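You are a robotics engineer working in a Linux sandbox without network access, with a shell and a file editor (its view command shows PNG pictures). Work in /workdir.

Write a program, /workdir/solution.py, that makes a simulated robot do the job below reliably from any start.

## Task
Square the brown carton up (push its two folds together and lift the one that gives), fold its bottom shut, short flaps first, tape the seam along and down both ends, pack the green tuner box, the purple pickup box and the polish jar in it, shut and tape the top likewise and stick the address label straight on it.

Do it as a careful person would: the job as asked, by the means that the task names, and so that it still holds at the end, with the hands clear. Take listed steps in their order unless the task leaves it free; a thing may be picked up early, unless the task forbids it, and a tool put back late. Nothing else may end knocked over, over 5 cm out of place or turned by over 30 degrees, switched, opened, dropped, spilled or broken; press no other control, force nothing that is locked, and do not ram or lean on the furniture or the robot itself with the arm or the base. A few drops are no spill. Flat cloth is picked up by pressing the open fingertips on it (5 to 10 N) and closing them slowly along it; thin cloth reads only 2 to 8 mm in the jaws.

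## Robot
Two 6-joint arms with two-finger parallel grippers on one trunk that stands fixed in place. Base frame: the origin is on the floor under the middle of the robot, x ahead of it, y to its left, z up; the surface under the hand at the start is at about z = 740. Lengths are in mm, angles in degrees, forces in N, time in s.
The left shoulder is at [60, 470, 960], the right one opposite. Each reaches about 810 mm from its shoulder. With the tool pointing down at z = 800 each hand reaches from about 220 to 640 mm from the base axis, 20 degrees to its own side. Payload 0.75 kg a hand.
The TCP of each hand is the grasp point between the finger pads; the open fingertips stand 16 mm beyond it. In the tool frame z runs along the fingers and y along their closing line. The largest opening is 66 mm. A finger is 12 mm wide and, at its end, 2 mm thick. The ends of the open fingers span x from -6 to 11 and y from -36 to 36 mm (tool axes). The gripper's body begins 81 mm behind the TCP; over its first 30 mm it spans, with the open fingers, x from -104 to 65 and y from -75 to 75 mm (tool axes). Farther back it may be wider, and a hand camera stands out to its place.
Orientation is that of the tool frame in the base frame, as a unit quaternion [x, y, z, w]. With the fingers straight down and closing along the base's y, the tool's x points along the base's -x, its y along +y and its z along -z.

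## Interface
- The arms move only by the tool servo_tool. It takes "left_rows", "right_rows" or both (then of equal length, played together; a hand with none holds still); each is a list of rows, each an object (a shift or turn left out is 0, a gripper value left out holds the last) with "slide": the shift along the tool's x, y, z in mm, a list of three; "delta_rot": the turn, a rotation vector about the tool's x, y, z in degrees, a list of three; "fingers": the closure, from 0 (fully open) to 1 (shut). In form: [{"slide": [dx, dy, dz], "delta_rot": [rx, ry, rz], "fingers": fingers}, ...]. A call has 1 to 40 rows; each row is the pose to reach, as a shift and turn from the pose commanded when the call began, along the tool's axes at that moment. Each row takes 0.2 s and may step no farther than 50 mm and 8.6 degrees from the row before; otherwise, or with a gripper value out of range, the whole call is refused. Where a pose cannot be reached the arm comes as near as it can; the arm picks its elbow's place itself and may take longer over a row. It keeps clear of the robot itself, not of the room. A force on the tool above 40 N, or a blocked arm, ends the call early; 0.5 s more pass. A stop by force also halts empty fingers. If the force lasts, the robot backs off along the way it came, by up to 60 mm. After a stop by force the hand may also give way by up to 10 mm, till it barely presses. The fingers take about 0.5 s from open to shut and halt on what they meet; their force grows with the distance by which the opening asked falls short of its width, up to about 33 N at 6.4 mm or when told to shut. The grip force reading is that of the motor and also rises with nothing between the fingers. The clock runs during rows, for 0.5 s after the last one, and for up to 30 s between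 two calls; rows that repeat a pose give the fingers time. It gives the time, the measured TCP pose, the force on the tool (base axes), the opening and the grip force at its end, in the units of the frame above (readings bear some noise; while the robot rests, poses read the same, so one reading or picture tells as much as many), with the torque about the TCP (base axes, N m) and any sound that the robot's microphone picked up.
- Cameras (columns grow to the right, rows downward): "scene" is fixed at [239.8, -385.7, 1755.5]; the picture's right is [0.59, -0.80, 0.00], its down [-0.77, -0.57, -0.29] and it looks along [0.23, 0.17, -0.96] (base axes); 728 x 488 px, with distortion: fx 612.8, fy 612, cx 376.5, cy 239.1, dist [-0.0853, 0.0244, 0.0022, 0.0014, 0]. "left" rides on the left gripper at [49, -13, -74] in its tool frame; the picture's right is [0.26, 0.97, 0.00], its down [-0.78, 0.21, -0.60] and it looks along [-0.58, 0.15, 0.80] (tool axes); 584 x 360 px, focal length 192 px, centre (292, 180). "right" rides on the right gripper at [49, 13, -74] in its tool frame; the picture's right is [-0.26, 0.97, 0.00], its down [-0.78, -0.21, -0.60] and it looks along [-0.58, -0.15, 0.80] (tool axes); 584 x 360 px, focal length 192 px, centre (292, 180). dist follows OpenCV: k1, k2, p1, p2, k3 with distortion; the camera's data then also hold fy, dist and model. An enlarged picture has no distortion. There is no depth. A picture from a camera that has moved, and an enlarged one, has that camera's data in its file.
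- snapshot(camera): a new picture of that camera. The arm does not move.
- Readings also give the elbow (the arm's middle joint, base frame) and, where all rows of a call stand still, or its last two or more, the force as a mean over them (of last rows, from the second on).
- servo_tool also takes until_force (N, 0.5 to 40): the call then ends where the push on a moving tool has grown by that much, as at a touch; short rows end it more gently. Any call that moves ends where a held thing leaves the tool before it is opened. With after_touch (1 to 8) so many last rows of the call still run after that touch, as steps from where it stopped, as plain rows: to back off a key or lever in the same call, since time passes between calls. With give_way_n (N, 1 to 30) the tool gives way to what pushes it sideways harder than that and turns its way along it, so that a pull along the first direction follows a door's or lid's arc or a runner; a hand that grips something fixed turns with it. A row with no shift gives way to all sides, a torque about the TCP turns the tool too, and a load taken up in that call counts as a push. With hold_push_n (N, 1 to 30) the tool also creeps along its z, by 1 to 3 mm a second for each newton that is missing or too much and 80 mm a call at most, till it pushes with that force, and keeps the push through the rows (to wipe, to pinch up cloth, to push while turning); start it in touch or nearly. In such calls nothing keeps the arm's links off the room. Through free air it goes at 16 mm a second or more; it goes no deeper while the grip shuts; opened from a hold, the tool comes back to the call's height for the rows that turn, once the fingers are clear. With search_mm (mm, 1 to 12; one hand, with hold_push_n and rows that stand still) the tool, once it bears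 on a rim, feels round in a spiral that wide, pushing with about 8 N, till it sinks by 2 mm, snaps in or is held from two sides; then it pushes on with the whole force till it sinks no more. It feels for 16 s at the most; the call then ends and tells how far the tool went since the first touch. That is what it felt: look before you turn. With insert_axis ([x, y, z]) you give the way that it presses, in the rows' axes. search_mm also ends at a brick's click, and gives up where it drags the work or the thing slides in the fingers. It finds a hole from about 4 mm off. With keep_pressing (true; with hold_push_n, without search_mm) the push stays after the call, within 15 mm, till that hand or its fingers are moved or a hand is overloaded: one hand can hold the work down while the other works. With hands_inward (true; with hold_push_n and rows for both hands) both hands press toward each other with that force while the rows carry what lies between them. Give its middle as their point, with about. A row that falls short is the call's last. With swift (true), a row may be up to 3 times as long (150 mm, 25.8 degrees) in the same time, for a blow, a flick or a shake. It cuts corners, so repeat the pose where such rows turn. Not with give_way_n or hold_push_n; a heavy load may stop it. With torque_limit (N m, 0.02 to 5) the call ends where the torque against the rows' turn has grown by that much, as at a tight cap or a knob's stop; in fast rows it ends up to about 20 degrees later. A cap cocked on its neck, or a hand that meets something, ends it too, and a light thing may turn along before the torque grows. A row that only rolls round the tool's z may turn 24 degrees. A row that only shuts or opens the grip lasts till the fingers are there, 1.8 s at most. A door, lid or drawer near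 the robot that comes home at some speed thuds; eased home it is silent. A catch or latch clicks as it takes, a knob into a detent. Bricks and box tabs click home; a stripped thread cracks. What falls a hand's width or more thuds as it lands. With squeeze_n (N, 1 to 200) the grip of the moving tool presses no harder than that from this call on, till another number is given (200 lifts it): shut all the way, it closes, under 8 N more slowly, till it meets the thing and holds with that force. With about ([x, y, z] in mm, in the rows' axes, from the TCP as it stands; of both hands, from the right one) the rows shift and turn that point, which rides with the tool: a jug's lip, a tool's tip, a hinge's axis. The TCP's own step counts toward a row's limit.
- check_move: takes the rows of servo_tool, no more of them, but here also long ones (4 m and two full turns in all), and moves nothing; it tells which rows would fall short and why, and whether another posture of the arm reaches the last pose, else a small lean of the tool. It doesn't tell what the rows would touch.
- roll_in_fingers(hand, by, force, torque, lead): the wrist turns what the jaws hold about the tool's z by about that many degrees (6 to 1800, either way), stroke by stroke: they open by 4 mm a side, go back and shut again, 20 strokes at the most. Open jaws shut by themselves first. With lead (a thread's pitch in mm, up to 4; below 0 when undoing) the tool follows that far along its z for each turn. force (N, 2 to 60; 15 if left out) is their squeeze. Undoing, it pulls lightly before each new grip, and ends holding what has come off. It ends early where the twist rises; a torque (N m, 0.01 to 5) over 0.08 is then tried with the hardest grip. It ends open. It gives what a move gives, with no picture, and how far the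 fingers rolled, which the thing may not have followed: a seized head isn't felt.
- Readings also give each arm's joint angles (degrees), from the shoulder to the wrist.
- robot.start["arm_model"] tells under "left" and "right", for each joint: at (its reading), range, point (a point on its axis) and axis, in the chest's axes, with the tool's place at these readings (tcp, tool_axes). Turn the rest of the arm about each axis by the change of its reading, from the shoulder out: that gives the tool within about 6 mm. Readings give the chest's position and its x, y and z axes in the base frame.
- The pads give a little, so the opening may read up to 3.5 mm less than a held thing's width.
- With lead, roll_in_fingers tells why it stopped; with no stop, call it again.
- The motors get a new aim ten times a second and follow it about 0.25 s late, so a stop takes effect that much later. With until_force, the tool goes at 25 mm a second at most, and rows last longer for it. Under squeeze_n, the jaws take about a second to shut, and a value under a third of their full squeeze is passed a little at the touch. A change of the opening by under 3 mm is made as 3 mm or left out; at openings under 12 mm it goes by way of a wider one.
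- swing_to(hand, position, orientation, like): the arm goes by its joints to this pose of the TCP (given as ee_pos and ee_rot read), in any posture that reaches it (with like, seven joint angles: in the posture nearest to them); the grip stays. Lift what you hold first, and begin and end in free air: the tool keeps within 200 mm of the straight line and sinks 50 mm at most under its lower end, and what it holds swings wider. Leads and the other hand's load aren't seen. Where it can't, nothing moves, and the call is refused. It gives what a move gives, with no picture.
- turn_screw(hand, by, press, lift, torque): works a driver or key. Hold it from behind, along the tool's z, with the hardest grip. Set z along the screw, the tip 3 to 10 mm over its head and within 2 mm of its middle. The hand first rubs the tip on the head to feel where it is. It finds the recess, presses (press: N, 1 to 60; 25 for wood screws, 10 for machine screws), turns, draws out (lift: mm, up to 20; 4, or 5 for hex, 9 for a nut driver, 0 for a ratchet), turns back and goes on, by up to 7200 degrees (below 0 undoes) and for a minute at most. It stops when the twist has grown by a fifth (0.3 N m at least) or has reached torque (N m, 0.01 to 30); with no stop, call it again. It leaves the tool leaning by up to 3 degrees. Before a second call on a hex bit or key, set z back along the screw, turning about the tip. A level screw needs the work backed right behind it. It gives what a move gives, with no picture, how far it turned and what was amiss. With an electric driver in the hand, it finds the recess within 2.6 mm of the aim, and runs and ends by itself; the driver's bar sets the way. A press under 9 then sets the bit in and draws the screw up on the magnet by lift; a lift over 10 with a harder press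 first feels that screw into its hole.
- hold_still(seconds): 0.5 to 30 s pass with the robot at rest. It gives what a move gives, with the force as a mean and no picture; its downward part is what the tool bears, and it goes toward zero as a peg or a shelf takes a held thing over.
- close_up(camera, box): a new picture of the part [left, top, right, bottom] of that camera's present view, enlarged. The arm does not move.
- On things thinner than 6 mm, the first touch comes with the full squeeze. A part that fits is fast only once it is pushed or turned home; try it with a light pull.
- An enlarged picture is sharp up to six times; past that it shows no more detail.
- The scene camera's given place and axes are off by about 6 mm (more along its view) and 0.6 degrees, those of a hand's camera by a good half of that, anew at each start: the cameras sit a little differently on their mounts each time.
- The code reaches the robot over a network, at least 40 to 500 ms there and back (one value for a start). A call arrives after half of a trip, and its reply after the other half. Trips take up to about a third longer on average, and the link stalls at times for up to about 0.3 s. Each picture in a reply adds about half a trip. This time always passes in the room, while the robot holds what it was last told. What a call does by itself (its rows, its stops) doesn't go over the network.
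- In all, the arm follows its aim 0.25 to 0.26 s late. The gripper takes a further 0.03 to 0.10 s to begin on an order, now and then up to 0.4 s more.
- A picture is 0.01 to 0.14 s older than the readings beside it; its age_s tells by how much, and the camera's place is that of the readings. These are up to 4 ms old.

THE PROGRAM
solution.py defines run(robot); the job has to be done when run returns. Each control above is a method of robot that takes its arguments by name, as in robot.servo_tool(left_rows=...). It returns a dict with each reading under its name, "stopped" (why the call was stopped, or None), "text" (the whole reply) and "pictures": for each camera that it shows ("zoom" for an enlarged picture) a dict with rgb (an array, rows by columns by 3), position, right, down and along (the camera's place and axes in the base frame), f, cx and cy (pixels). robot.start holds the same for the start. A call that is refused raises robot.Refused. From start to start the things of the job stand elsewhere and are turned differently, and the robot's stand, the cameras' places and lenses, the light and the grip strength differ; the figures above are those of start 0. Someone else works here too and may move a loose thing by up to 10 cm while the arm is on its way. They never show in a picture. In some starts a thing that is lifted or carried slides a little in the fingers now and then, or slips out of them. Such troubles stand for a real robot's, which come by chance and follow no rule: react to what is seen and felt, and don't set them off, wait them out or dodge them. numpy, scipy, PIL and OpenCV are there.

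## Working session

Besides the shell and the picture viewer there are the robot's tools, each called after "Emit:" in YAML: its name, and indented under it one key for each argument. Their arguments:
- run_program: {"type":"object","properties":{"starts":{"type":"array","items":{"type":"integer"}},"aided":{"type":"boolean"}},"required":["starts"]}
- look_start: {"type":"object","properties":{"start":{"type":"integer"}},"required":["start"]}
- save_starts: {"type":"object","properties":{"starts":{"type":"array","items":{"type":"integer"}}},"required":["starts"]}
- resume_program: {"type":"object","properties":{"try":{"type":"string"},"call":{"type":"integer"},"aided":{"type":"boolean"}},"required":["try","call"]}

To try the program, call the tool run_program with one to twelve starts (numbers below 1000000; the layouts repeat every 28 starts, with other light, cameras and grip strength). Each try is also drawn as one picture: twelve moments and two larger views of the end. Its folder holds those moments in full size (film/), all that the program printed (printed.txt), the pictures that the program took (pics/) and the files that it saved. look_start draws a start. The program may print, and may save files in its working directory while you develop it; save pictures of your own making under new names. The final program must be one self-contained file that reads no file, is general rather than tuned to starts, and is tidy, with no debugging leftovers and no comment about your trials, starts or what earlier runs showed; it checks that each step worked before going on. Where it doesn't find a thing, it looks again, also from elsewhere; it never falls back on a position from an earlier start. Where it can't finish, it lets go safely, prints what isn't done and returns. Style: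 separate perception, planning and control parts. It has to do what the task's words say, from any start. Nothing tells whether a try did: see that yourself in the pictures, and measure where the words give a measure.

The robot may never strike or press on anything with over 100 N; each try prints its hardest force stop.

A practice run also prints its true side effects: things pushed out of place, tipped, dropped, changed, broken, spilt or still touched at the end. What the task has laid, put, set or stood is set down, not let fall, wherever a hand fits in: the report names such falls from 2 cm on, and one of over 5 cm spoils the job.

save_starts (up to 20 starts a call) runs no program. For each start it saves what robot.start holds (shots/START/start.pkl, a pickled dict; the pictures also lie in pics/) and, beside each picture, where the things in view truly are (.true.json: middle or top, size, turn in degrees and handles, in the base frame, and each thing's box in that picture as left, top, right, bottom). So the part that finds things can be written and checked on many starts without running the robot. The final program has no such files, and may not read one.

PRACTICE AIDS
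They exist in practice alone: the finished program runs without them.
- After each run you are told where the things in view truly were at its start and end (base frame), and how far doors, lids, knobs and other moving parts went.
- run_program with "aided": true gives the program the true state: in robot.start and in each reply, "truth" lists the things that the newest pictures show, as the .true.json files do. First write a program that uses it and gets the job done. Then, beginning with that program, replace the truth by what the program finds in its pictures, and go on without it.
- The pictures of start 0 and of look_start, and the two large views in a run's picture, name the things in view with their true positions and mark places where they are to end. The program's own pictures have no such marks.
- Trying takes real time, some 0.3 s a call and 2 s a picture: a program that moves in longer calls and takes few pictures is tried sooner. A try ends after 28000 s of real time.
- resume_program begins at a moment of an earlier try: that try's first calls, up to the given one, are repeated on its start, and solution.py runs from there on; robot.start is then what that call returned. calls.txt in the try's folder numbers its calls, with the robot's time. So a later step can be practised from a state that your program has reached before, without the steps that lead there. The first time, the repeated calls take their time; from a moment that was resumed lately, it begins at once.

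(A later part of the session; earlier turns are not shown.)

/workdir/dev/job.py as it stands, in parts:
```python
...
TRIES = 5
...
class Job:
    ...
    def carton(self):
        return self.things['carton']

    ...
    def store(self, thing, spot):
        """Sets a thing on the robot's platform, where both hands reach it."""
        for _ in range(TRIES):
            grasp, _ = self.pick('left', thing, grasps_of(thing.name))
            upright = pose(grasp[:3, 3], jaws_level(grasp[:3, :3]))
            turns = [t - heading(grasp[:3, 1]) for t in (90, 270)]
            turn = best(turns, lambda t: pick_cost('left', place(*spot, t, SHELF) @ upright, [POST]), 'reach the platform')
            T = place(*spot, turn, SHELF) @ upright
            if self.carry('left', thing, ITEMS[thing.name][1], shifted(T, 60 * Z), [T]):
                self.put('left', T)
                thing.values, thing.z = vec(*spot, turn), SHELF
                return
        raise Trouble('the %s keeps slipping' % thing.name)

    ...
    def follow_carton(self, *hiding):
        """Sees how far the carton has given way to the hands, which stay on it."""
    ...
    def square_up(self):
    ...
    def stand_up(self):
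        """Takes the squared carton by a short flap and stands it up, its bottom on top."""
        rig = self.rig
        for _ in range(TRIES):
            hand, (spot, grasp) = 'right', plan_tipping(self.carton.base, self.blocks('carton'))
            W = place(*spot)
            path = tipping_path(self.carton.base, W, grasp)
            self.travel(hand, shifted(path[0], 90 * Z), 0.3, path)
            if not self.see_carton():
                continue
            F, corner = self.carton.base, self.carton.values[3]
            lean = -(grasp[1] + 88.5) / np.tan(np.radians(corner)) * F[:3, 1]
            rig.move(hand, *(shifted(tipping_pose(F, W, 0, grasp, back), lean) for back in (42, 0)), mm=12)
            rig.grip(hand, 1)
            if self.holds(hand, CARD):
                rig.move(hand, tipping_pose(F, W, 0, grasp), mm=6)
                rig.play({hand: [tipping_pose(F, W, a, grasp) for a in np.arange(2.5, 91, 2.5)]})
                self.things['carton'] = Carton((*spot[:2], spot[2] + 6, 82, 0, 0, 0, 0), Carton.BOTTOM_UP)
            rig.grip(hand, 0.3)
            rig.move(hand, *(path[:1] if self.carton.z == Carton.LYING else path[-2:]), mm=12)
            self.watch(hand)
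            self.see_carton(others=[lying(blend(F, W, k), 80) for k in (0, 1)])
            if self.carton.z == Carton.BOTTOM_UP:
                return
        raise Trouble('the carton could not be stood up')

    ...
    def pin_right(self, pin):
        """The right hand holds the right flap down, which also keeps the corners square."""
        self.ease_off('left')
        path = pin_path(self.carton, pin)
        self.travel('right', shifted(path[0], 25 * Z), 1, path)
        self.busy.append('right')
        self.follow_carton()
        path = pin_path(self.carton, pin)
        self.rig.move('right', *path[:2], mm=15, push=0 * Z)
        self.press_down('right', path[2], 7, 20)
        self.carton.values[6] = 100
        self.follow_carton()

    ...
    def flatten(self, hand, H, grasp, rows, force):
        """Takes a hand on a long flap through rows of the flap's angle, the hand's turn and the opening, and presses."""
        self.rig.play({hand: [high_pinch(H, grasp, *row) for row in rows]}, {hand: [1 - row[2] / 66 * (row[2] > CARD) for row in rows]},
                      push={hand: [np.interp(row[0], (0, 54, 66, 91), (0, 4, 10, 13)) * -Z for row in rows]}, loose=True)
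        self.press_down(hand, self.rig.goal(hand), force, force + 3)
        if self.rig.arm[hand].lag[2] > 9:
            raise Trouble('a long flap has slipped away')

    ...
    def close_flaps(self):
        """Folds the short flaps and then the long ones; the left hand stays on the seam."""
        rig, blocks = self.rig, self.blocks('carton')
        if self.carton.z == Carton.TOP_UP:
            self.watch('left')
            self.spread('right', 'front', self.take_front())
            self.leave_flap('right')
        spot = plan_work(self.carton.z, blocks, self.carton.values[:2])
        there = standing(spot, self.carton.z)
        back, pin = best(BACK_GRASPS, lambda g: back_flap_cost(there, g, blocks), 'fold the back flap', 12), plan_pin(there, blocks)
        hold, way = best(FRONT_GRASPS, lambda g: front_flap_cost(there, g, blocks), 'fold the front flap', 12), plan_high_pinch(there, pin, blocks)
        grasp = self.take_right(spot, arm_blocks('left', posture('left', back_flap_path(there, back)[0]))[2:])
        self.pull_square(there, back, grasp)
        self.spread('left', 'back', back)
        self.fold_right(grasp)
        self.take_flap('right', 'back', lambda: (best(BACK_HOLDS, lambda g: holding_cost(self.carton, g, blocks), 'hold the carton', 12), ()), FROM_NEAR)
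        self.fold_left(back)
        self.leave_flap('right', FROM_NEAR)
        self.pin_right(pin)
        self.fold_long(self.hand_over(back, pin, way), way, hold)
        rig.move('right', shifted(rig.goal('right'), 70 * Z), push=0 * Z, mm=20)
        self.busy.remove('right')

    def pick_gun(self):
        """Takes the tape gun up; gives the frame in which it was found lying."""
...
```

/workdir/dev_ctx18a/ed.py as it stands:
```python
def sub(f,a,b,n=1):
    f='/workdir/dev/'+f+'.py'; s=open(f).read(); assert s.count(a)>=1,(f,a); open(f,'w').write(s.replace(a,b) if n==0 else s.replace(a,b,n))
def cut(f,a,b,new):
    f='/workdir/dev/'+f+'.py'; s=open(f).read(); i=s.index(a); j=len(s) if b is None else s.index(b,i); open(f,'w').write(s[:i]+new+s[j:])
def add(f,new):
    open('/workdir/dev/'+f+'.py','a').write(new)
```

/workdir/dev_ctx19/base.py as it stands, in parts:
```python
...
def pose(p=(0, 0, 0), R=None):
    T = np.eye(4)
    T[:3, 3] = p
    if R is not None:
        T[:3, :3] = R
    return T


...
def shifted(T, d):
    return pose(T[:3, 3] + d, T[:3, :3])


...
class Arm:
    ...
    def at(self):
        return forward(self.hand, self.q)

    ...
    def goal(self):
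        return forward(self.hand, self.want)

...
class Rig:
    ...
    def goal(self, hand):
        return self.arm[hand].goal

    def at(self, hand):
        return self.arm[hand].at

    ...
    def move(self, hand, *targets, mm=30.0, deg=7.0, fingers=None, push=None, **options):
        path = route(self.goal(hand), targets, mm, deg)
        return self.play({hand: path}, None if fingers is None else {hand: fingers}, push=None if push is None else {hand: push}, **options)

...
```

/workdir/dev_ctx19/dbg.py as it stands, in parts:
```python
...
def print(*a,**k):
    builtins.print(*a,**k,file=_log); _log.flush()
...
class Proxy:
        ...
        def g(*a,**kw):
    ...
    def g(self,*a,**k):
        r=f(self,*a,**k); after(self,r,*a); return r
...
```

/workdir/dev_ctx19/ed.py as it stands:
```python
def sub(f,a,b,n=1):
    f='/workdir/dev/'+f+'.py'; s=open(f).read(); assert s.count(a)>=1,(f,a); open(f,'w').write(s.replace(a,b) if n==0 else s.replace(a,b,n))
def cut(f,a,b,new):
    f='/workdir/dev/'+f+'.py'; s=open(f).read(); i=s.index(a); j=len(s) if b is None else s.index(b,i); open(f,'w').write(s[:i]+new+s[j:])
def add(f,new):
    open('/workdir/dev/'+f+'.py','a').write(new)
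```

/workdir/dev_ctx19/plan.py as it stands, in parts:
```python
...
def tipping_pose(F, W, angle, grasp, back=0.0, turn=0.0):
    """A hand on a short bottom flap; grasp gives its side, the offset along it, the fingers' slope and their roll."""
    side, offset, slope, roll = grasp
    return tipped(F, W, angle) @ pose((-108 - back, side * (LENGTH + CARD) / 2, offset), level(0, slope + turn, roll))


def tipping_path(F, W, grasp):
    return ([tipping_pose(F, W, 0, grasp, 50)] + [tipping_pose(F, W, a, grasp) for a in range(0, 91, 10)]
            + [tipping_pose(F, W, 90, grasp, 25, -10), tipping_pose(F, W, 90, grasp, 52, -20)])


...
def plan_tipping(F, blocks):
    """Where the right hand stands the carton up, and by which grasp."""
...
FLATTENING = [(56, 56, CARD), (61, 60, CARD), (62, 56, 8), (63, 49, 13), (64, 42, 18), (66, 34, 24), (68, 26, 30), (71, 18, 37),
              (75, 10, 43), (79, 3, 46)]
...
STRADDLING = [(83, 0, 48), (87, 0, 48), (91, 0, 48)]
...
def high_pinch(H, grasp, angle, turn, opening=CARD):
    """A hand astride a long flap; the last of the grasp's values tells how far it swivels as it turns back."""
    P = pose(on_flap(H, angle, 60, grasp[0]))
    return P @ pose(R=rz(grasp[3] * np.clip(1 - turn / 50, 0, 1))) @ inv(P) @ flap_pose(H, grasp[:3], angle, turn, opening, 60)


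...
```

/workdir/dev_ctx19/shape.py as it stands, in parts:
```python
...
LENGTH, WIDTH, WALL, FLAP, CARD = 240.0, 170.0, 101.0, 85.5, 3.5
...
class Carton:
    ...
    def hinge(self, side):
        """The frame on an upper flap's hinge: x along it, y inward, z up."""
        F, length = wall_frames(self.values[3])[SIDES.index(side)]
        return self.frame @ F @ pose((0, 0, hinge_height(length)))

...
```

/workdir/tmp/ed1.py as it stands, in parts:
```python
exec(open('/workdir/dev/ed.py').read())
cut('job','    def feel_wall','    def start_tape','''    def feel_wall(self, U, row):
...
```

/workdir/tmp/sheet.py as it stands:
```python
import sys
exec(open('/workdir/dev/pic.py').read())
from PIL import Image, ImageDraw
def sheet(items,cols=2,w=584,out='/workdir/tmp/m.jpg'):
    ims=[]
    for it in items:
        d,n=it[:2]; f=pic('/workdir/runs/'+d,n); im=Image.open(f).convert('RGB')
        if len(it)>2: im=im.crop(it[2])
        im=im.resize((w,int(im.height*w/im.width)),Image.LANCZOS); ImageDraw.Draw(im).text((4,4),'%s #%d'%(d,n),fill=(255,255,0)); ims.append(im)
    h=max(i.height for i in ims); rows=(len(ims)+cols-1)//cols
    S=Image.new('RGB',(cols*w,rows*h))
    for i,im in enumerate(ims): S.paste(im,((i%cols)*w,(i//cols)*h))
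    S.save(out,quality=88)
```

```bash
cd /workdir && sed -n 160,195p runs/097_start6/log.txt | cut -c1-190; sed -n 70,100p runs/097_start27/log.txt | cut -c1-190
```

```text
     ~  C 502,-167,792 y-56.0 t90; wall 91; Blrfb 89,89,90,90; Tlrfb 90,90,90,90
     ~ close_flaps done #517 t=1011 cpu 10: C 502,-167,792 y-56.0 t90; wall 91; Blrfb 89,89,90,90; Tlrfb 90,90,90,90
   see #521 0.97 428,-209,34,88,90,91,90,92 err -1,9,0,-3
plan steady the carton (80 140 30 0) 0.8
plan reach the tape gun 5 0.3
[take_gun] #529 t=1045 | R 612,-453,952 lag 3,-1,0 F -17,6,-4 w 22
     ~  C 502,-167,792 y-56.0 t90; wall 91; Blrfb -,89,90,90; Tlrfb 90,90,90,90
   gunfit -2,-1,-1 1,-14,-1 0.91
  gun #535 U0 -135,1,-45 phi -43 lag 0,-1,-1 w 22
  gun #536 U0 -132,-1,-42 phi -43 lag -3,1,-4 w 22 rip
  gun #537 U4 -132,0,-40 phi -44 lag -2,-1,-4 w 22
  gun #538 U7 -132,0,-41 phi -44 lag -3,-1,-3 w 23 rip
  gun #539 U7 -131,1,9 phi -43 lag -3,-2,-5 w 23 rip snap rip rip
  gun #540 U7 -94,0,22 phi -18 lag -10,0,-2 w 22 rip
  gun #541 U7 -86,0,20 phi -14 lag -7,-1,-2 w 22 rip
  gun #542 U7 20,3,16 phi -12 lag -1,-3,1 w 22 rip rip rip
[steady] #546 t=1075 | L 437,-109,853 lag 2,-1,0 F -1,0,16 w 0 q 45,56,57,69,46,-94
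     ~  C 502,-167,792 y-56.0 t90; wall 91; Blrfb -,89,90,90; Tlrfb 90,90,90,90
  gun #548 U0 53,4,16 phi -6 lag -3,-4,2 w 22 rip
   follow #551 0.88 428,-208,35,88,90,91,90,92 err -2,10,1,-3
  gun #552 U0 117,2,11 phi 48 lag -1,-2,-1 w 22 rip rip
  gun #553 U0 120,3,11 phi 49 lag -1,-3,0 w 22
  gun #554 U0 124,3,11 phi 49 lag -1,-3,0 w 22
  gun #555 U0 129,3,10 phi 49 lag -2,-3,0 w 22
  gun #556 U0 140,8,1 phi 47 lag -5,-7,6 w 22
  gun #557 U1 143,3,-7 phi 55 lag 0,-2,-4 w 22
  gun #558 U1 131,2,-10 phi 60 lag 6,0,-4 w 23
  gun #559 U1 127,3,-47 phi 56 lag 7,0,2 w 23 snap rip
  gun #560 U1 127,3,-48 phi 45 lag 7,0,3 w 23 snap
plan reach the tape gun 0 0.1
[put] #569 t=1119 | R 553,-575,865 lag 2,1,2 F -2,-1,-8 w 53
   see #576 0.89 429,-209,34,88,90,91,90,92 err -1,10,0,-3
  TAPE False R 42,41,40,39,37,40,38,42,40 L 0,1,0,0,0,45,47,46,43 T min 55
plan find room to work (440 -200 30) 1.2
plan steady the carton (80 140 30 0) 0.8
plan hold the seam (-97 -38 0 0) 0.4
plan reach the tape gun 0 0.0
[take_gun] #260 t=463 | R 579,-437,1033 lag 1,-1,2 F -13,4,-6 w 22
     ~  C 325,-248,876 y-55.0 t90; wall 89; Blrfb 90,-,90,90; Tlrfb 0,-,0,2
   gunfit 0,0,1 0,-13,0 0.49
  gun #266 U0 -136,0,-46 phi -43 lag 0,0,0 w 22
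  gun #267 U0 -129,-1,-43 phi -43 lag -5,2,-1 w 22
  gun #268 U6 -131,0,-43 phi -43 lag -3,1,-2 w 22
  gun #269 U10 -132,1,-44 phi -43 lag -3,1,-2 w 23
  gun #270 U10 -129,-1,9 phi -43 lag -5,2,-4 w 23 rip rip
  gun #271 U10 -94,-3,22 phi -18 lag -10,3,-2 w 22 rip
  gun #272 U10 -87,-2,20 phi -13 lag -6,0,-3 w 22 rip
  gun #273 U10 21,0,17 phi -12 lag -1,-1,1 w 22 rip rip rip
[steady] #277 t=489 | L 426,-135,936 lag 3,-2,0 F 3,-3,18 w 0
     ~  C 325,-248,876 y-55.0 t90; wall 89; Blrfb 90,-,90,90; Tlrfb 0,0,0,1
  gun #279 U0 53,2,16 phi -5 lag -5,-1,2 w 22 rip
   follow #282 0.80 391,-199,37,91,90,90,90,91 err -7,0,2,2
  gun #283 U0 119,2,10 phi 48 lag -2,-3,0 w 22 rip rip rip
  gun #284 U0 121,1,9 phi 49 lag -2,-2,1 w 22
  gun #285 U0 126,1,10 phi 48 lag -2,-1,0 w 22
  gun #286 U0 131,0,9 phi 48 lag -3,-1,0 w 22
  gun #287 U0 142,2,3 phi 47 lag -7,-3,5 w 22
  gun #288 U2 144,1,-7 phi 56 lag -1,-1,-3 w 22
  gun #289 U2 134,0,-10 phi 59 lag 3,1,-5 w 22
  gun #290 U2 128,0,-47 phi 56 lag 6,3,1 w 23 rip
  gun #291 U2 129,0,-48 phi 45 lag 6,2,2 w 23
  gun #292 U2 135,-1,-51 phi 37 lag 2,1,-1 w 23 snap
plan reach the tape gun 0 0.0
[put] #301 t=532 | R 481,-510,865 lag 1,1,1 F -2,0,-7 w 53
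   see #308 0.85 390,-194,35,89,90,90,90,91 err -8,5,0,0
  TAPE False R 45,47,48,49,50,50,52,9,-1 L 95,81,0,0,0,0,0,0,0 T min 57
plan find room to work (400 -200 30) 1.0
```

```bash
cd /workdir && sed -n '/^TAPE_START/,/^def gun_path/p' dev/plan.py; grep -n "ROLLER\|BLADE\|STRIP\|GUN_GRASP" dev/shape.py dev/plan.py | head; grep -n "see #" runs/097_start6/log.txt | tail -12 | cut -c1-60; python3 - <<'E'
exec(open('/workdir/tmp/sheet.py').read())
sheet([('097_start6',574,(150,40,430,260)),('097_start6',576),('097_start27',306,(150,20,430,260)),('097_start27',308)],2,800)
E
```

```text
TAPE_START = [(-165, -46, -43, 0, 0), (-150, -46, -43, 0, 0)]
TAPE_UP = [(-135.5, -46, -43, 7, 0), (-135.5, -22, -43, 8, 2), (-135.5, 2, -42, 8, 3)]
TAPE_AGAIN = [(-148, 2, -43, 0, 0), (-148, -46, -43, 0, 0)]
TAPE_OVER = [(-134, 14, -38, 6, 4), (-129, 24, -30, 5, 4), (-118, 22, -22, 5, 1), (-110, 17, -16, 5, -4), (-98, 15, -12, 4, -8)]
TAPE_MIDDLE = [(-40, 17, -12, 3, -10), (20, 17, -12, 3, -10), (19, 17, -12, 0, -10)]
TAPE_ALONG = [(45, 17, -4, 3, -10), (75, 16, 18, 3, -10), (100, 14, 42, 2, -9), (112, 13, 50, 1, -9)]
TAPE_DOWN = [(139.5, -7, 57, 0, -2), (135.5, -13, 60, -8, -3), (135.5, -30, 60, -8, -3), (135.5, -46, 56, -8, -3)]
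TAPE_CUT = [(136, -47, 44, -5, -3), (138, -52, 37, -4, -3), (138, -60, 37, -4, -3), (138, -67, 37, -4, -3), (139, -74, 39, -4, -3)]
TAPE_OFF = [(168, -15, 40), (168, 30, 40), (145, 75, 40)]


def plan_gun(F, grasp):
    """The hand's pose on the lying gun, swivelled a little where the wrist needs that."""
    T = F @ pose(29 * Z) @ grasp
    options = {turn: pose(T[:3, 3], rz(turn) @ T[:3, :3]) for turn in (0, -5, 5, -10, 10, -14, 14)}

    def cost(turn):
        T = options[turn]
        return strain('right', line(shifted(T, 120 * Z), T, 10)) + (turn / 16) ** 2

    return options[best(options, cost, 'reach the tape gun', 12)]


def gun_pose(U, x, z, lean, grasp=GUN_GRASP):
    """The tool pose that has the gun's roller at a point by the seam, its handle leaning toward the left end."""
    down = -(ry(lean) @ Z)
    R = np.column_stack([down, np.cross(Y, down), Y])
    return U @ pose(vec(x, 0, z) - R @ ROLLER, R) @ grasp


def gun_path(U, rows, grasp=GUN_GRASP):
dev/shape.py:110:ROLLER = vec(105.0, -63.5, 0)
dev/shape.py:111:ON_ROLLER = cylinder(12, -23, 25, 12) + ROLLER
dev/shape.py:112:STRIP = np.array([(x, y, z) for x, y in ((47, 23), (46, 22), (95, -70), (94, -71)) for z in (-23, 25)], float)
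dev/plan.py:308:GUN_GRASP = pose((-80, -22.5, -3), ry(-38) @ np.diag([1.0, -1, -1]))
dev/plan.py:335:def gun_pose(U, x, z, lean, grasp=GUN_GRASP):
dev/plan.py:339:    return U @ pose(vec(x, 0, z) - R @ ROLLER, R) @ grasp
dev/plan.py:342:def gun_path(U, rows, grasp=GUN_GRASP):
dev/plan.py:367:    gun = [Block(T @ inv(GUN_GRASP) @ pose(middle), size) for T in path for size, middle in (((108, 108, 58), (0, 0, 0)), ((70, 60, 58), (85, -46, 0)))]
112:   see #369 0.98 440,-194,29,88,2,2,-2,-1 err 0,10,1,-3
115:   see #392 0.82 440,-194,29,89,2,2,-1,0 err 0,10,1,-3
118:   see #415 0.85 440,-193,29,89,0,2,-1,0 err -1,11,1,-3
122:   see #431 0.96 440,-193,29,89,1,2,0,1 err -1,11,1,-3
129:   see #441 0.94 436,-196,28,89,1,1,-1,1 err -1,10,0,-3
130:   see #448 0.93 438,-195,30,89,1,1,-1,0 err -1,11,1,-3
136:   see #460 0.97 436,-198,30,88,1,-1,50,-1 err -2,12,1,-
154:   see #503 0.93 428,-207,35,89,92,1,92,52 err -2,10,0,-
162:   see #521 0.97 428,-209,34,88,90,91,90,92 err -1,9,0,-
191:   see #576 0.89 429,-209,34,88,90,91,90,92 err -1,10,0,
227:   see #641 0.88 429,-208,34,89,90,91,90,92 err 0,9,0,-3
263:   see #706 0.88 428,-208,34,89,90,91,90,92 err -1,10,0,
```

View /workdir/tmp/m.jpg

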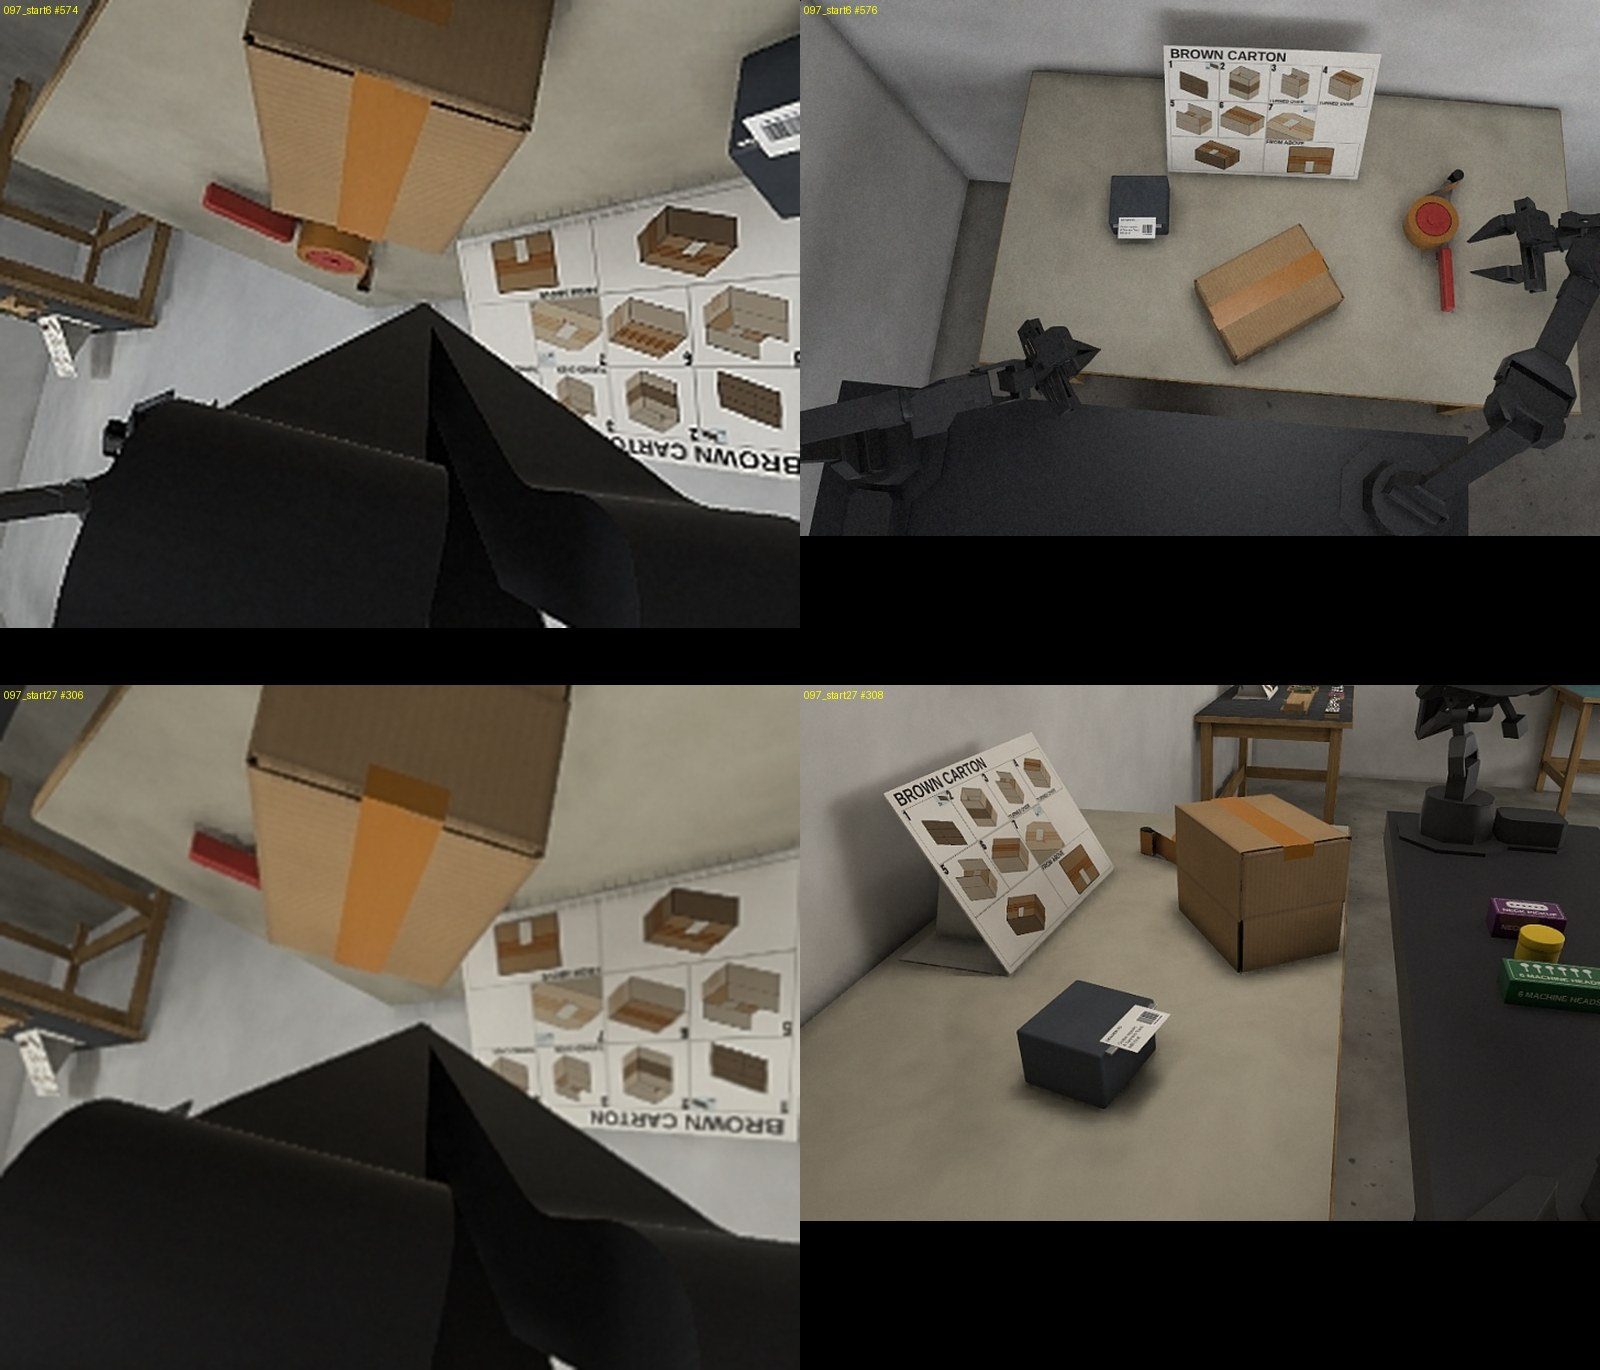

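```bash
cd /workdir && cat > dev/tapes.py <<'E'
import sys,glob,re
for r in sys.argv[1:]:
  for d in sorted(glob.glob('/workdir/runs/%03d_*'%int(r))):
    L=open(d+'/log.txt').read()
    for m in re.finditer(r'gunfit (\S+) (\S+) (\S+)\n(?:(?!gunfit).*\n)*?  TAPE (\w+) R (\S+) L (\S+)',L):
        G=re.findall(r'gun #\d+ U(\S+) (\S+) phi (\S+) lag (\S+) w \d+ ?(.*)',m[0])
        i=max(k for k,g in enumerate(G) if int(g[2])==max(int(x[2]) for x in G))
        r0=[g for g in G if int(g[1].split(',')[0])<-120]
        xz=lambda g:'%s,%s'%(g[1].split(',')[0],g[1].split(',')[2])
        top=[g for g in G if 110<int(g[1].split(',')[0])<126 and int(g[1].split(',')[2])>0]
        print(d[-11:].replace('start',''),'sw',m[2].split(',')[1],m[4][0],'L',sum(int(x)>20 for x in m[6].split(',')[:5]),'| U',r0[-1][0],'snap'*any('snap' in g[4] for g in r0),'| ztop',top[0][1].split(',')[2] if top else '-','| U',G[i][0],' '.join('%s/%s%s'%(xz(g),g[2],'!'*('snap' in g[4])) for g in G[i:]))
E
python3 dev/tapes.py 91 93 97; sed -n 100,118p dev/shape.py
```

```text
091_10 sw -2 T L 5 | U 7  | ztop 8 | U -6 136,-15/59 132,-52/56 132,-54/44!
091_10 sw -2 T L 5 | U 5  | ztop 10 | U -7 134,-13/59 128,-48/56! 130,-50/44!
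091_12 sw -13 F L 5 | U 8  | ztop 10 | U -6 131,-14/59 130,-48/56 130,-49/44!
091_18 sw -4 T L 5 | U 7  | ztop 6 | U -7 134,-18/60 130,-52/57 130,-54/45!
091_18 sw -4 T L 5 | U 0 snap | ztop 5 | U -7 127,-21/61 131,-21/60 127,-53/57! 128,-56/45!
091_19 sw -13 T L 5 | U 0  | ztop 8 | U 1 132,-10/59 127,-48/57 127,-50/45!
091_19 sw -13 T L 5 | U 0 snap | ztop 12 | U 1 133,-11/60 128,-47/56! 128,-49/45!
091_20 sw -1 T L 5 | U 6  | ztop 8 | U -4 136,-14/58 133,-50/55 134,-51/44!
091_20 sw -3 T L 5 | U 6  | ztop 8 | U -5 134,-17/59 131,-52/56! 132,-52/44!
091_44 sw -17 T L 5 | U 8  | ztop 7 | U -17 128,-16/61 127,-48/57 128,-51/45!
091_44 sw -17 F L 5 | U 8  | ztop 5 | U -18 123,-16/62 127,-17/61 124,-48/58! 125,-50/46!
/091_9 sw -2 T L 5 | U 0  | ztop 13 | U 2 131,-12/59 128,-49/56 129,-51/45!
/091_9 sw -1 T L 5 | U 0  | ztop 13 | U -3 133,-14/59 131,-50/55! 131,-50/44!
093_11 sw -3 T L 5 | U 5  | ztop 8 | U 0 132,-13/59 129,-49/56 128,-51/44 133,-54/37!
093_11 sw -2 T L 5 | U 6 snap | ztop 7 | U -4 133,-16/59 129,-52/56! 130,-53/44!
093_13 sw -13 T L 5 | U 12  | ztop 8 | U 1 131,-11/59 128,-47/56 128,-49/45!
093_13 sw -13 T L 5 | U 12 snap | ztop 6 | U -6 132,-19/60 131,-53/56! 132,-55/44!
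093_15 sw -5 T L 5 | U 0  | ztop 12 | U -4 131,-15/60 129,-49/56 131,-48/44 138,-48/37 141,-53/36 140,-61/37 142,-67/39
093_44 sw -14 T L 4 | U 6  | ztop 11 | U -4 131,-12/59 131,-47/56 131,-48/44!
093_44 sw -14 T L 5 | U 10 snap | ztop 8 | U -5 131,-17/60 130,-50/56! 131,-49/45!
/093_8 sw -3 T L 5 | U 0  | ztop 11 | U -1 134,-15/59 131,-51/56 131,-52/44!
/093_8 sw -7 T L 5 | U 0 snap | ztop 10 | U -4 131,-19/60 128,-49/56! 128,-51/45!
097_17 sw -14 T L 5 | U 4  | ztop 11 | U -13 131,-29/60 130,-48/56 131,-13/59 131,-12/59 130,-49/56 131,-48/45!
097_17 sw -15 T L 5 | U 8 snap | ztop 9 | U -3 133,-14/60 128,-49/56 132,-18/59 131,-18/59 131,-50/56! 131,-49/44!
097_21 sw -8 T L 5 | U 4  | ztop 11 | U -6 131,-13/59 130,-47/56 130,-48/45!
097_21 sw -12 T L 5 | U 9 snap | ztop 7 | U -7 130,-17/60 134,-18/59 132,-50/56! 133,-47/44!
097_23 sw -10 T L 5 | U 10  | ztop 5 | U -6 134,-20/59 132,-51/55 134,-50/44!
097_23 sw -12 T L 5 | U 11 snap | ztop 7 | U -9 132,-17/60 130,-48/56! 131,-50/44!
097_24 sw -2 T L 5 | U 8  | ztop 8 | U -8 136,-14/59 133,-52/56 134,-54/44!
097_24 sw -5 T L 5 | U 8 snap | ztop 8 | U -8 133,-15/59 129,-50/56! 131,-53/45!
097_25 sw -12 T L 5 | U 9  | ztop 13 | U -9 133,-11/59 132,-47/55 132,-49/44!
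097_25 sw -11 T L 5 | U 5 snap | ztop 8 | U -11 133,-20/60 132,-52/56! 133,-50/44!
097_26 sw 0 T L 5 | U 0  | ztop 11 | U -3 136,-11/58 132,-49/55 132,-50/44!
097_26 sw 0 T L 5 | U 4 snap | ztop 10 | U -5 133,-12/59 130,-49/55! 130,-50/44!
097_27 sw -13 F L 2 | U 10  | ztop 10 | U 2 134,-10/59 128,-47/56 129,-48/45 135,-51/37!
097_27 sw -3 T L 5 | U 8  | ztop 7 | U -2 133,-13/59 128,-50/56 128,-50/45 134,-53/37 138,-59/37 141,-63/36 142,-70/39
097_27 sw -10 T L 5 | U 8 snap | ztop 9 | U -4 132,-19/60 130,-51/56! 133,-49/44!
/097_6 sw -14 T L 5 | U 0  | ztop 10 | U -6 133,-17/60 132,-48/56 133,-48/44!
/097_6 sw -14 F L 0 | U 7 snap | ztop 11 | U 1 131,-10/60 127,-47/56! 127,-48/45!
/097_6 sw -13 F L 0 | U 4 snap | ztop 8 | U -1 131,-13/60 126,-49/57! 127,-50/45 135,-52/37 137,-56/37 140,-60/37 143,-69/39
/097_6 sw -16 F L 0 | U 4 snap | ztop 10 | U 0 131,-12/60 127,-48/57! 128,-50/45 135,-51/37 137,-54/37 140,-58/36 143,-67/38
    def blocks(self):
        P = apply(inv(self.base), np.vstack(self.solids))
        return [Block(self.base @ pose((P.min(0) + P.max(0)) / 2), np.ptp(P, axis=0))]


ITEMS = {'green tuner box': (115.0, 50.0, 34.0), 'purple pickup box': (90.0, 52.0, 38.0), 'polish jar': (52.0, 52.0, 42.0)}
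FEEDER, LABEL = (120.0, 118.0, 75.0), (46.0, 76.0, 0.4)
EASEL = pose(R=ry(30))
HANDLE = cuboid((129, 18, 29), (-125, -24, 0))
ROLL = cylinder(52.5, -23, 25, 24) + (0, 1.5, 0)
ROLLER = vec(105.0, -63.5, 0)
ON_ROLLER = cylinder(12, -23, 25, 12) + ROLLER
STRIP = np.array([(x, y, z) for x, y in ((47, 23), (46, 22), (95, -70), (94, -71)) for z in (-23, 25)], float)
GUN = np.vstack([cylinder(54, -29, 29, 8), lattice((94, 118), (-74, -38), (-29, 29)), lattice((-193, -130), (-33, -11), (-18, 18))])


def item_solids(name, T):
    size = ITEMS[name]
    return [apply(T, cylinder(size[0] / 2, 0, size[2]) if name == 'polish jar' else cuboid(size, (0, 0, size[2] / 2)))]
```

```bash
cd /workdir && cat mk.py; sed -n 1,171p dev/dbg.py | cut -c1-230
```

```text
#!/usr/bin/env python3
"""mk.py stage,stage,... [extra files] [@try_start:stage] [-v] -> solution.py"""
import sys,glob,pickle,base64
files='base shape eye find geo plan job dbg'.split(); res=None; tail=''
for a in sys.argv[2:]:
    if a.startswith('@'): res=a[1:].split(':')
    elif '=' in a:
        n,st=a.split('='); tail+='BY_START[%r]=%r\n'%(tuple(pickle.load(open('/workdir/shots/%s/start.pkl'%n,'rb'))['left_ee_pos']),st.split(','))
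    elif a=='-v': tail+='VERBOSE=True\n'
    else: files.append(a)
src='\n\n'.join(open('/workdir/dev/'+a+'.py').read() for a in files)+'\nSTAGES=%r\n'%sys.argv[1].split(',')+tail
if res:
    t,s=res[0].split('_'); d='/workdir/runs/%03d_start%s'%(int(t),s); best=None
    with open(d+'/states.pkl','rb') as f:
        try:
            while True:
                st=pickle.load(f)
                if st['name']==res[1].rstrip('1') and not (best and res[1].endswith('1')): best=st
        except EOFError: pass
    print('resume',d,'state n',best['n'],'first call',open(d+'/calls.txt').readline().strip())
    src+='RESUME=%r\n'%base64.b64encode(pickle.dumps(best))
open('/workdir/solution.py','w').write(src)
compile(src,'solution.py','exec')
import pickle, time, sys, builtins, base64, traceback
np.set_printoptions(precision=1, suppress=True, linewidth=200)
_log=open('log.txt','w')
def print(*a,**k):
    builtins.print(*a,**k,file=_log); _log.flush()
def I(v): return ','.join('%d'%round(x) for x in v)
BY_START={}; RESUME=None; STAGES=[]; TRUTH={}; JOB=None; VERBOSE=False
_notes=open('notes.txt','w')
_states=open('states.pkl','wb')
STOPS_SEEN=[]
class Proxy:
    def __init__(s,robot): s._r=robot; s.start=robot.start; s.n=0; s.Refused=getattr(robot,'Refused',KeyError)
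    def __getattr__(s,k):
        f=getattr(s._r,k)
        def g(*a,**kw):
            r=f(*a,**kw); s.n+=1
            t=r.get('truth',[]); t=t if isinstance(t,list) else t.get('things',[])
            for x in t: TRUTH[x['name'].replace('brown carton ','').replace(' flap','')]=dict(x,n=s.n)
            if r.get('stopped'):
                print('   !%d %s'%(s.n,r['stopped'][:230]))
                if 'force' in r['stopped']:
                    STOPS_SEEN.append(s.n)
                    if len([n for n in STOPS_SEEN if n>s.n-12])==2: raise Trouble('dev: force stops')
            for l in r['text'].split('\n'):
                if l.startswith('heard'): (l.replace('rip','').replace('snap','').strip(', ')!='heard:') and print('   ',s.n,l[:60])
                elif k in('servo_tool','swing_to') and l.strip() and not re.match(r'(left|right)(_| joints allow)|t:|chest|stop',l): print('   note',s.n,l[:200])
            return r
        return g
def truth(tag='',fresh=True,cam='scene'):
    n0=JOB.rig.robot.n-(0 if fresh else 6)
    if fresh: JOB.rig.robot.snapshot(camera=cam)
    T={k:t for k,t in TRUTH.items() if t['n']>n0}; g=lambda n: '%d'%T[n]['now'] if n in T else '-'; o=[]
    if 'brown carton' in T: t=T['brown carton']; o.append('C %s y%s t%s'%(I(t['centre']),t.get('yaw'),t.get('tilt')))
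    o.append('wall '+(g('right wall') if 'right wall' in T else g('left wall')))
    for e in ('bottom','top'):
        v=[g('%s %s'%(k,e)) for k in ('left','right','front','back')]
        if any(x not in '-0' for x in v): o.append(e[0].upper()+'lrfb '+','.join(v))
    print('     ~',tag,'; '.join(o))
def show(tag='',*hands):
    rig=JOB.rig; r=rig.reply; s='[%s] #%d t=%.0f'%(tag,rig.robot.n,r['t'])
    for h in hands or HANDS:
        A=rig.arm[h]
        s+=' | %s %s lag %s F %s w %.0f'%(h[0].upper(),I(apply(A.at,(0,0,16))),I(A.lag),I(A.force),A.width)+(' q '+I(A.q) if margin(A.q)<15 or A.q[2]<45 else '')
    print(s)
def zoom(P,half,cam='scene'):
    v=JOB.sight.view(cam); u=v.project(np.asarray(P,float)); T=v.pose(); h=max(30,half*v.f[0]/max(30,(P-T[:3,3])@T[:3,2])); H,W=v.rgb.shape[:2]; h=min(h,H/2); w=h*W/H
    x,y=np.clip(u[0],w,W-w),np.clip(u[1],h,H-h); JOB.rig.robot.close_up(camera=cam,box=[int(x-w),int(y-h),int(x+w),int(y+h)])
TRUE={'tape gun':'red tape gun','flat carton':'brown carton'}
def err(t):
    x=TRUTH.get(TRUE.get(t.name,t.name))
    if x is None or t.values is None: return '?'
    p=np.array(x['centre'][:2],float); y=x['yaw']+(90 if t.name in('flat carton','label feeder') else 0)
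    if t.name=='tape gun': p=p+(rz(y)@vec(36,8,0))[:2]
    return I([*(t.values[:2]-p),0 if 'jar' in t.name else wrapped(t.values[2]-y,180)])
_locate=locate
def locate(views,thing,middle,reach):
    ok=_locate(views,thing,middle,reach)
    if not ok or VERBOSE: print('   locate #%d'%JOB.rig.robot.n,thing.name,ok,err(thing))
    return ok
def dump(name):
    j=JOB; d={k:v for k,v in j.__dict__.items() if k not in('rig','sight','things','views')}
    import io
    st=dict(name=name,n=j.rig.robot.n,arms={h:a.__dict__ for h,a in j.rig.arm.items()},optics=j.sight.optics.__dict__,things={k:(t.values,t.z) for k,t in j.things.items()},job=freeze(d),truth=TRUTH)
    pickle.dump(st,_states); _states.flush()
def freeze(x):
    if isinstance(x,dict): return {k:freeze(v) for k,v in x.items()}
    if isinstance(x,list): return [freeze(v) for v in x]
    if type(x).__name__ in('Block','Carton'): return ('obj',type(x).__name__,x.__dict__)
    return x
def thaw(x):
    if isinstance(x,dict): return {k:thaw(v) for k,v in x.items()}
    if isinstance(x,list): return [thaw(v) for v in x]
    if isinstance(x,tuple) and len(x)==3 and isinstance(x[0],str) and x[0]=='obj':
        o=object.__new__(globals()[x[1]]); o.__dict__.update(x[2]); return o
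    return x
def restore(robot,st):
    global JOB
    JOB=j=Job(Proxy(robot))
    if st:
        for h in HANDS: j.rig.arm[h].__dict__.update(st['arms'][h])
        j.sight.optics.__dict__.update(st['optics']); j.__dict__.update(thaw(st['job'])); TRUTH.update(st['truth']); j.rig.robot.n=st['n']
        for k,(v,z) in st['things'].items(): j.things[k].values,j.things[k].z=v,z
    return j
def run(robot):
    j=restore(robot,pickle.loads(base64.b64decode(RESUME)) if RESUME else None)
    for name in BY_START.get(tuple(robot.start['left_ee_pos']),STAGES):
        t=time.process_time()
        try: (globals()[name](j) if name.startswith('x_') else getattr(j,name)())
        except Exception as e:
            print('FAILED',name,'#%d'%j.rig.robot.n,repr(e),' < '.join('%s:%d'%(f.name,f.lineno) for f in traceback.extract_tb(e.__traceback__)[::-1][:5])); truth('end'); show('end')
            builtins.print('FAILED',name,repr(e))
            if type(robot).__name__=='Mock': raise
            return
        if name=='survey': print('  err',' '.join('%s %s'%(k[:5],err(t)) for k,t in j.things.items() if 'carton' not in k),'carton',true_carton(),'|',j.rig.arm['left'].offset,j.rig.arm['right'].offset)
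        truth('%s done #%d t=%.0f cpu %.0f:'%(name,j.rig.robot.n+1,j.rig.reply['t'],time.process_time()-t)); dump(name)
_moves=open('moves.pkl','wb'); _drive=Rig.drive
def _d(self,joints,*a,**k):
    r=_drive(self,joints,*a,**k)
    for h in joints:
        A=self.arm[h]
        if not r['stopped']: pickle.dump(dict(h=h,want=A.want,drag=A.drag,q=A.q,read=A.read,cmd=A.order(A.want,A.drag,A.push),push=A.push,F=A.force,w=A.width,n=self.robot.n,step=joints[h][-1]-joints[h][-2] if len(joints[h])>1 else
    return r
Rig.drive=_d

def true_carton():
    t=TRUTH.get('brown carton'); c=JOB.carton
    if t is None or t['n']<JOB.rig.robot.n-4: return '?'
    p=np.array(t['centre'],float); yaw=t['yaw']+90
    w=TRUTH.get('right wall') or TRUTH.get('left wall'); a=w['now']
    if c.z!=Carton.LYING: p=p+rz(yaw)@vec(88.5*np.sin(np.radians(a)),-85*np.cos(np.radians(a)),0)*(1 if c.z==Carton.BOTTOM_UP else -1)
    return I([*(c.values[:2]-p[:2]),wrapped(c.values[2]-yaw,180),c.values[3]-a])
_fit_carton=fit_carton; LAST=[]
def fit_carton(*a,**k):
    r=_fit_carton(*a,**k); LAST.append('%.2f'%r[1]); return r
_see=Job.see_carton
def see(self,*a,**k):
    LAST.clear()
    try: return _see(self,*a,**k)
    finally: print('   see #%d'%self.rig.robot.n,*LAST,I(self.carton.values),'err',true_carton())
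Job.see_carton=see

def keep(name,views,*extra):
    with open('keep_%s.pkl'%name,'ab') as f: pickle.dump(([{k:(v.__dict__ if k=='optics' else v) for k,v in w.__dict__.items() if k not in('scores','tones')} for w in views],extra),f)
AIDED=lambda: bool(TRUTH)
def wrap(name,after,cls=Job):
    f=getattr(cls,name)
    def g(self,*a,**k):
        r=f(self,*a,**k); after(self,r,*a); return r
    setattr(cls,name,g)
def fmt(x):
    if isinstance(x,(tuple,list)): return '('+' '.join(fmt(v) for v in x)+')'
    if isinstance(x,dict): return fmt(list(x.values()))
    if isinstance(x,np.ndarray): return I(x[:3,3]) if x.shape==(4,4) else I(x.ravel()[:8])
    return '%.3g'%x if isinstance(x,(float,int)) else str(x)
_best=best
def best(options,cost,what,limit=4.0):
    r=_best(options,cost,what,limit)
    if what not in('look','watch the carton','reach the platform') and sys._getframe(2).f_code.co_name!='cost': print('plan',what[:18],fmt(r)[:70],'%.1f'%cost(r))
    return r
_nearest=nearest
def nearest(hand,T,q):
    r=_nearest(hand,T,q); d=gap(forward(hand,r),T)
    if d[0]>3 or d[1]>2: print('   nearest',hand,I(d),I(r))
    return r
for _n,_h in dict(lift_fold=(),bend_corners=('right',),pull_square=(),fold_right=('right',),pin_right=('right',),fold_left=('left',),hand_over=(),fold_long=('left',),steady=('left',),take_gun=('right',)).items():
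    wrap(_n,lambda j,r,*a,n=_n,h=_h:(show(n,*h),AIDED() and truth()))
wrap('ease_off',lambda j,r,h:print('   ease',I(j.rig.arm[h].lag),'%.0f'%-j.rig.arm[h].push[2]))
wrap('bend_back',lambda j,r,*a:show('bend_back','left'))
wrap('take_over',lambda j,r,*a:show('take_over','right'))
wrap('put',lambda j,r,h,*a:show('put',h))
wrap('press_down',lambda j,r,h,*a:print('   press',h[0],I(j.rig.arm[h].lag),'%.0f'%-j.rig.arm[h].push[2]))
wrap('follow_carton',lambda j,r,*a:(print('   follow #%d'%j.rig.robot.n,*LAST[-1:],I(j.carton.values),'err',true_carton())))
def show_gun(j,r,U,*a):
    rig=j.rig; A=rig.arm['right']; g=inv(U)@A.at@inv(j.on_gun)
    print('  gun #%d U%s %s phi %.0f lag %s w %.0f'%(rig.robot.n,I([(U-j.carton.seam)[:3,3]@U[:3,0]]),I(apply(g,ROLLER)),np.degrees(np.arctan2(-g[0,0],-g[2,0])),I(A.lag@U[:3,:3]),A.width),*re.findall('rip|snap',''.join(re.findall(
wrap('roll',show_gun)
_fit_gun=fit_gun
def fit_gun(views,hand,grasp):
    r=_fit_gun(views,hand,grasp); D=r[0]@inv(grasp); D=inv(r[0])@grasp; print('   gunfit',I(D[:3,3]),I(rotvec(D[:3,:3])),'%.2f'%r[1]); return r
_whole=tape_is_whole
def tape_is_whole(views,c):
    U=c.seam; r=_whole(views,c); J=lambda v:I(np.nan_to_num(100*v,nan=-99))
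    print('  TAPE',r,*['%s %s'%(n,J(tape_shown(views,apply(U,lattice((k*123.5,),(0,),np.arange(-4,-70,-8))),U[:3,1],k*U[:3,0]))) for n,k in(('R',-1),('L',1))],'T min',J(tape_shown(views,apply(U,lattice(np.linspace(-114,114,13),(0,
    keep('tape',views,c.values,c.z)
    if type(JOB.rig.robot._r).__name__!='Mock': zoom(apply(U,(125,0,-20)),90,'left'); zoom(apply(U,(-125,0,-20)),90,'right')
    return r

wrap('see_label',lambda j,r,F:print('   label #%d'%j.rig.robot.n,I(r[0]),'%.2f'%r[1],'at',I(F[:3,3]),'%.0f'%heading(F[:,0]),*[TRUTH.get('address label',{}).get(k) for k in('centre','yaw','tilt')]))
wrap('label',lambda j,r:type(j.rig.robot._r).__name__!='Mock' and zoom(j.carton.seam[:3,3],130))
wrap('carry',lambda j,r,*a:r or print('  LOST',a[1].name,I(j.lost)))
wrap('lower',lambda g,r,*a:r or show('BLOCKED',a[0]),Rig)
```

```bash
cd /workdir && python3 - <<'E'
exec(open('/workdir/dev/ed.py').read())
sub('plan',"    return ([tipping_pose(F, W, 0, grasp, 50)] + [","    return ([tipping_pose(F, W, 0, grasp, 60)] + [")
sub('job',"for back in (42, 0)), mm=12)","for back in (60, 0)), mm=12)")
sub('job',"""        for _ in range(TRIES):
            hand, (spot, grasp) = 'right', plan_tipping(""","""        for _ in range(TRIES):
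            if self.carton.values[3] < 60:
                self.square_up()
            hand, (spot, grasp) = 'right', plan_tipping(""")
sub('job',"""        self.follow_carton()
        self.flatten('left', self.carton.hinge('front'), front, [(a, a, CARD) for a in range(0, 56, 6)] + FLATTENING + STRADDLING, 19)
        self.carton.values[5] = 90
""","""        self.follow_carton()
        H = self.carton.hinge('front')
        H = shifted(H, (self.rig.at('left') - high_pinch(H, front, 0, 0))[:3, 3] @ H[:3, 0] * H[:3, 0])
        self.flatten('left', H, front, [(a, a, CARD) for a in range(0, 56, 6)] + FLATTENING + STRADDLING, 19)
        self.carton.values[5] = 90
""")
sub('job',"""        rig.move('right', shifted(rig.goal('right'), 70 * Z), push=0 * Z, mm=20)
        self.busy.remove('right')

    def pick_gun""","""        clear = rig.goal('right') @ pose(-35 * Z)
        rig.move('right', shifted(rig.goal('right'), 2 * Z), push=0 * Z)
        rig.move('right', clear, shifted(clear, 60 * Z), mm=12)
        self.busy.remove('right')

    def pick_gun""")
E
cat dev/gungeo.py | head -30; ./all.sh; python3 dev/t9.py "
for z in (Carton.BOTTOM_UP,Carton.TOP_UP):
  for spot in ((400,-200,30),(440,-200,30),(428,-209,35),(390,-195,37)):
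    U=standing(spot,z).seam
    for sw in (0,-14):
        g=inv(pose(GUN_GRASP[:3,3])@pose(R=GUN_GRASP[:3,:3])@pose(R=ry(sw))@inv(GUN_GRASP))@GUN_GRASP
        print(z,spot,sw,[[int(max(ease('right',[gun_pose(U,135,zz,p,g)],f) for f in (0,1))) for p in (56,62,68,74)] for zz in (-10,-46)])
"
```

```text
exec(open('dev/base.py').read())
import json
im=cv2.imread('runs/003_start0/pics/006_zoom.png'); c=json.load(open('runs/003_start0/pics/006_zoom.json'))
im5=cv2.imread('runs/003_start0/pics/005_zoom.png'); c5=json.load(open('runs/003_start0/pics/005_zoom.json'))
def back(c,u,v,z):
    d=np.array(c['along'])+np.array(c['right'])*(u-c['cx'])/c['f']+np.array(c['down'])*(v-c['cy'])/c['f']
    return np.array(c['position'])+d*(z-c['position'][2])/d[2]
def proj(c,P):
    d=P-np.array(c['position']); z=d@np.array(c['along'])
    return np.stack([c['cx']+c['f']*(d@np.array(c['right']))/z,c['cy']+c['f']*(d@np.array(c['down']))/z],-1)
hub=back(c5,335,147,798); a=back(c5,320,257,787); b=back(c5,231,452,787)
print(hub,a,b, np.linalg.norm(a-b))
u=unit(a-b); v=np.cross(Z,u)
s=4
U,V=np.meshgrid(np.arange(-200,150,1/s),np.arange(80,-90,-1/s))
P=np.array([hub[0],hub[1],793])+U[...,None]*u+V[...,None]*v
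m=proj(c5,P).astype(np.float32)
o=cv2.remap(im5,m[...,0],m[...,1],cv2.INTER_CUBIC); o=(255*(o/255.)**0.6).astype(np.uint8)
for x in range(-200,150,20):
    cv2.line(o,((x+200)*s,0),((x+200)*s,o.shape[0]),(200,200,0),1); cv2.putText(o,str(x),((x+200)*s+2,12),0,0.4,(0,255,255))
for y in range(-80,81,20):
    cv2.line(o,(0,(80-y)*s),(o.shape[1],(80-y)*s),(200,200,0),1); cv2.putText(o,str(y),(2,(80-y)*s-2),0,0.4,(0,255,255))
cv2.imwrite('tmp/m.jpg',o)
876.5 (400, -200, 30) 0 [[19, 18, 17, 16], [19, 18, 17, 16]]
876.5 (400, -200, 30) -14 [[20, 17, 7, -99], [20, 17, 10, -99]]
876.5 (440, -200, 30) 0 [[23, 22, 21, 20], [23, 22, 21, 18]]
876.5 (440, -200, 30) -14 [[22, 14, 3, -99], [23, 16, 8, -99]]
876.5 (428, -209, 35) 0 [[20, 19, 18, 17], [20, 19, 18, 17]]
876.5 (428, -209, 35) -14 [[21, 20, 18, 17], [21, 20, 18, 17]]
876.5 (390, -195, 37) 0 [[15, 13, 12, 11], [15, 13, 12, 11]]
876.5 (390, -195, 37) -14 [[16, 15, 13, 13], [16, 15, 13, 13]]
793.5 (400, -200, 30) 0 [[19, 18, 17, 13], [19, 18, 0, -20]]
793.5 (400, -200, 30) -14 [[20, 15, 7, -99], [20, 13, 4, -99]]
793.5 (440, -200, 30) 0 [[23, 22, 19, 13], [23, 21, 7, -5]]
793.5 (440, -200, 30) -14 [[21, 14, 6, -99], [19, 12, 3, -99]]
793.5 (428, -209, 35) 0 [[20, 19, 18, 14], [20, 19, 0, -17]]
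793.5 (428, -209, 35) -14 [[21, 20, 18, 13], [21, 20, 6, -16]]
793.5 (390, -195, 37) 0 [[15, 13, 12, 11], [15, 13, 0, -21]]
793.5 (390, -195, 37) -14 [[16, 15, 13, 12], [16, 15, 6, -16]]
```

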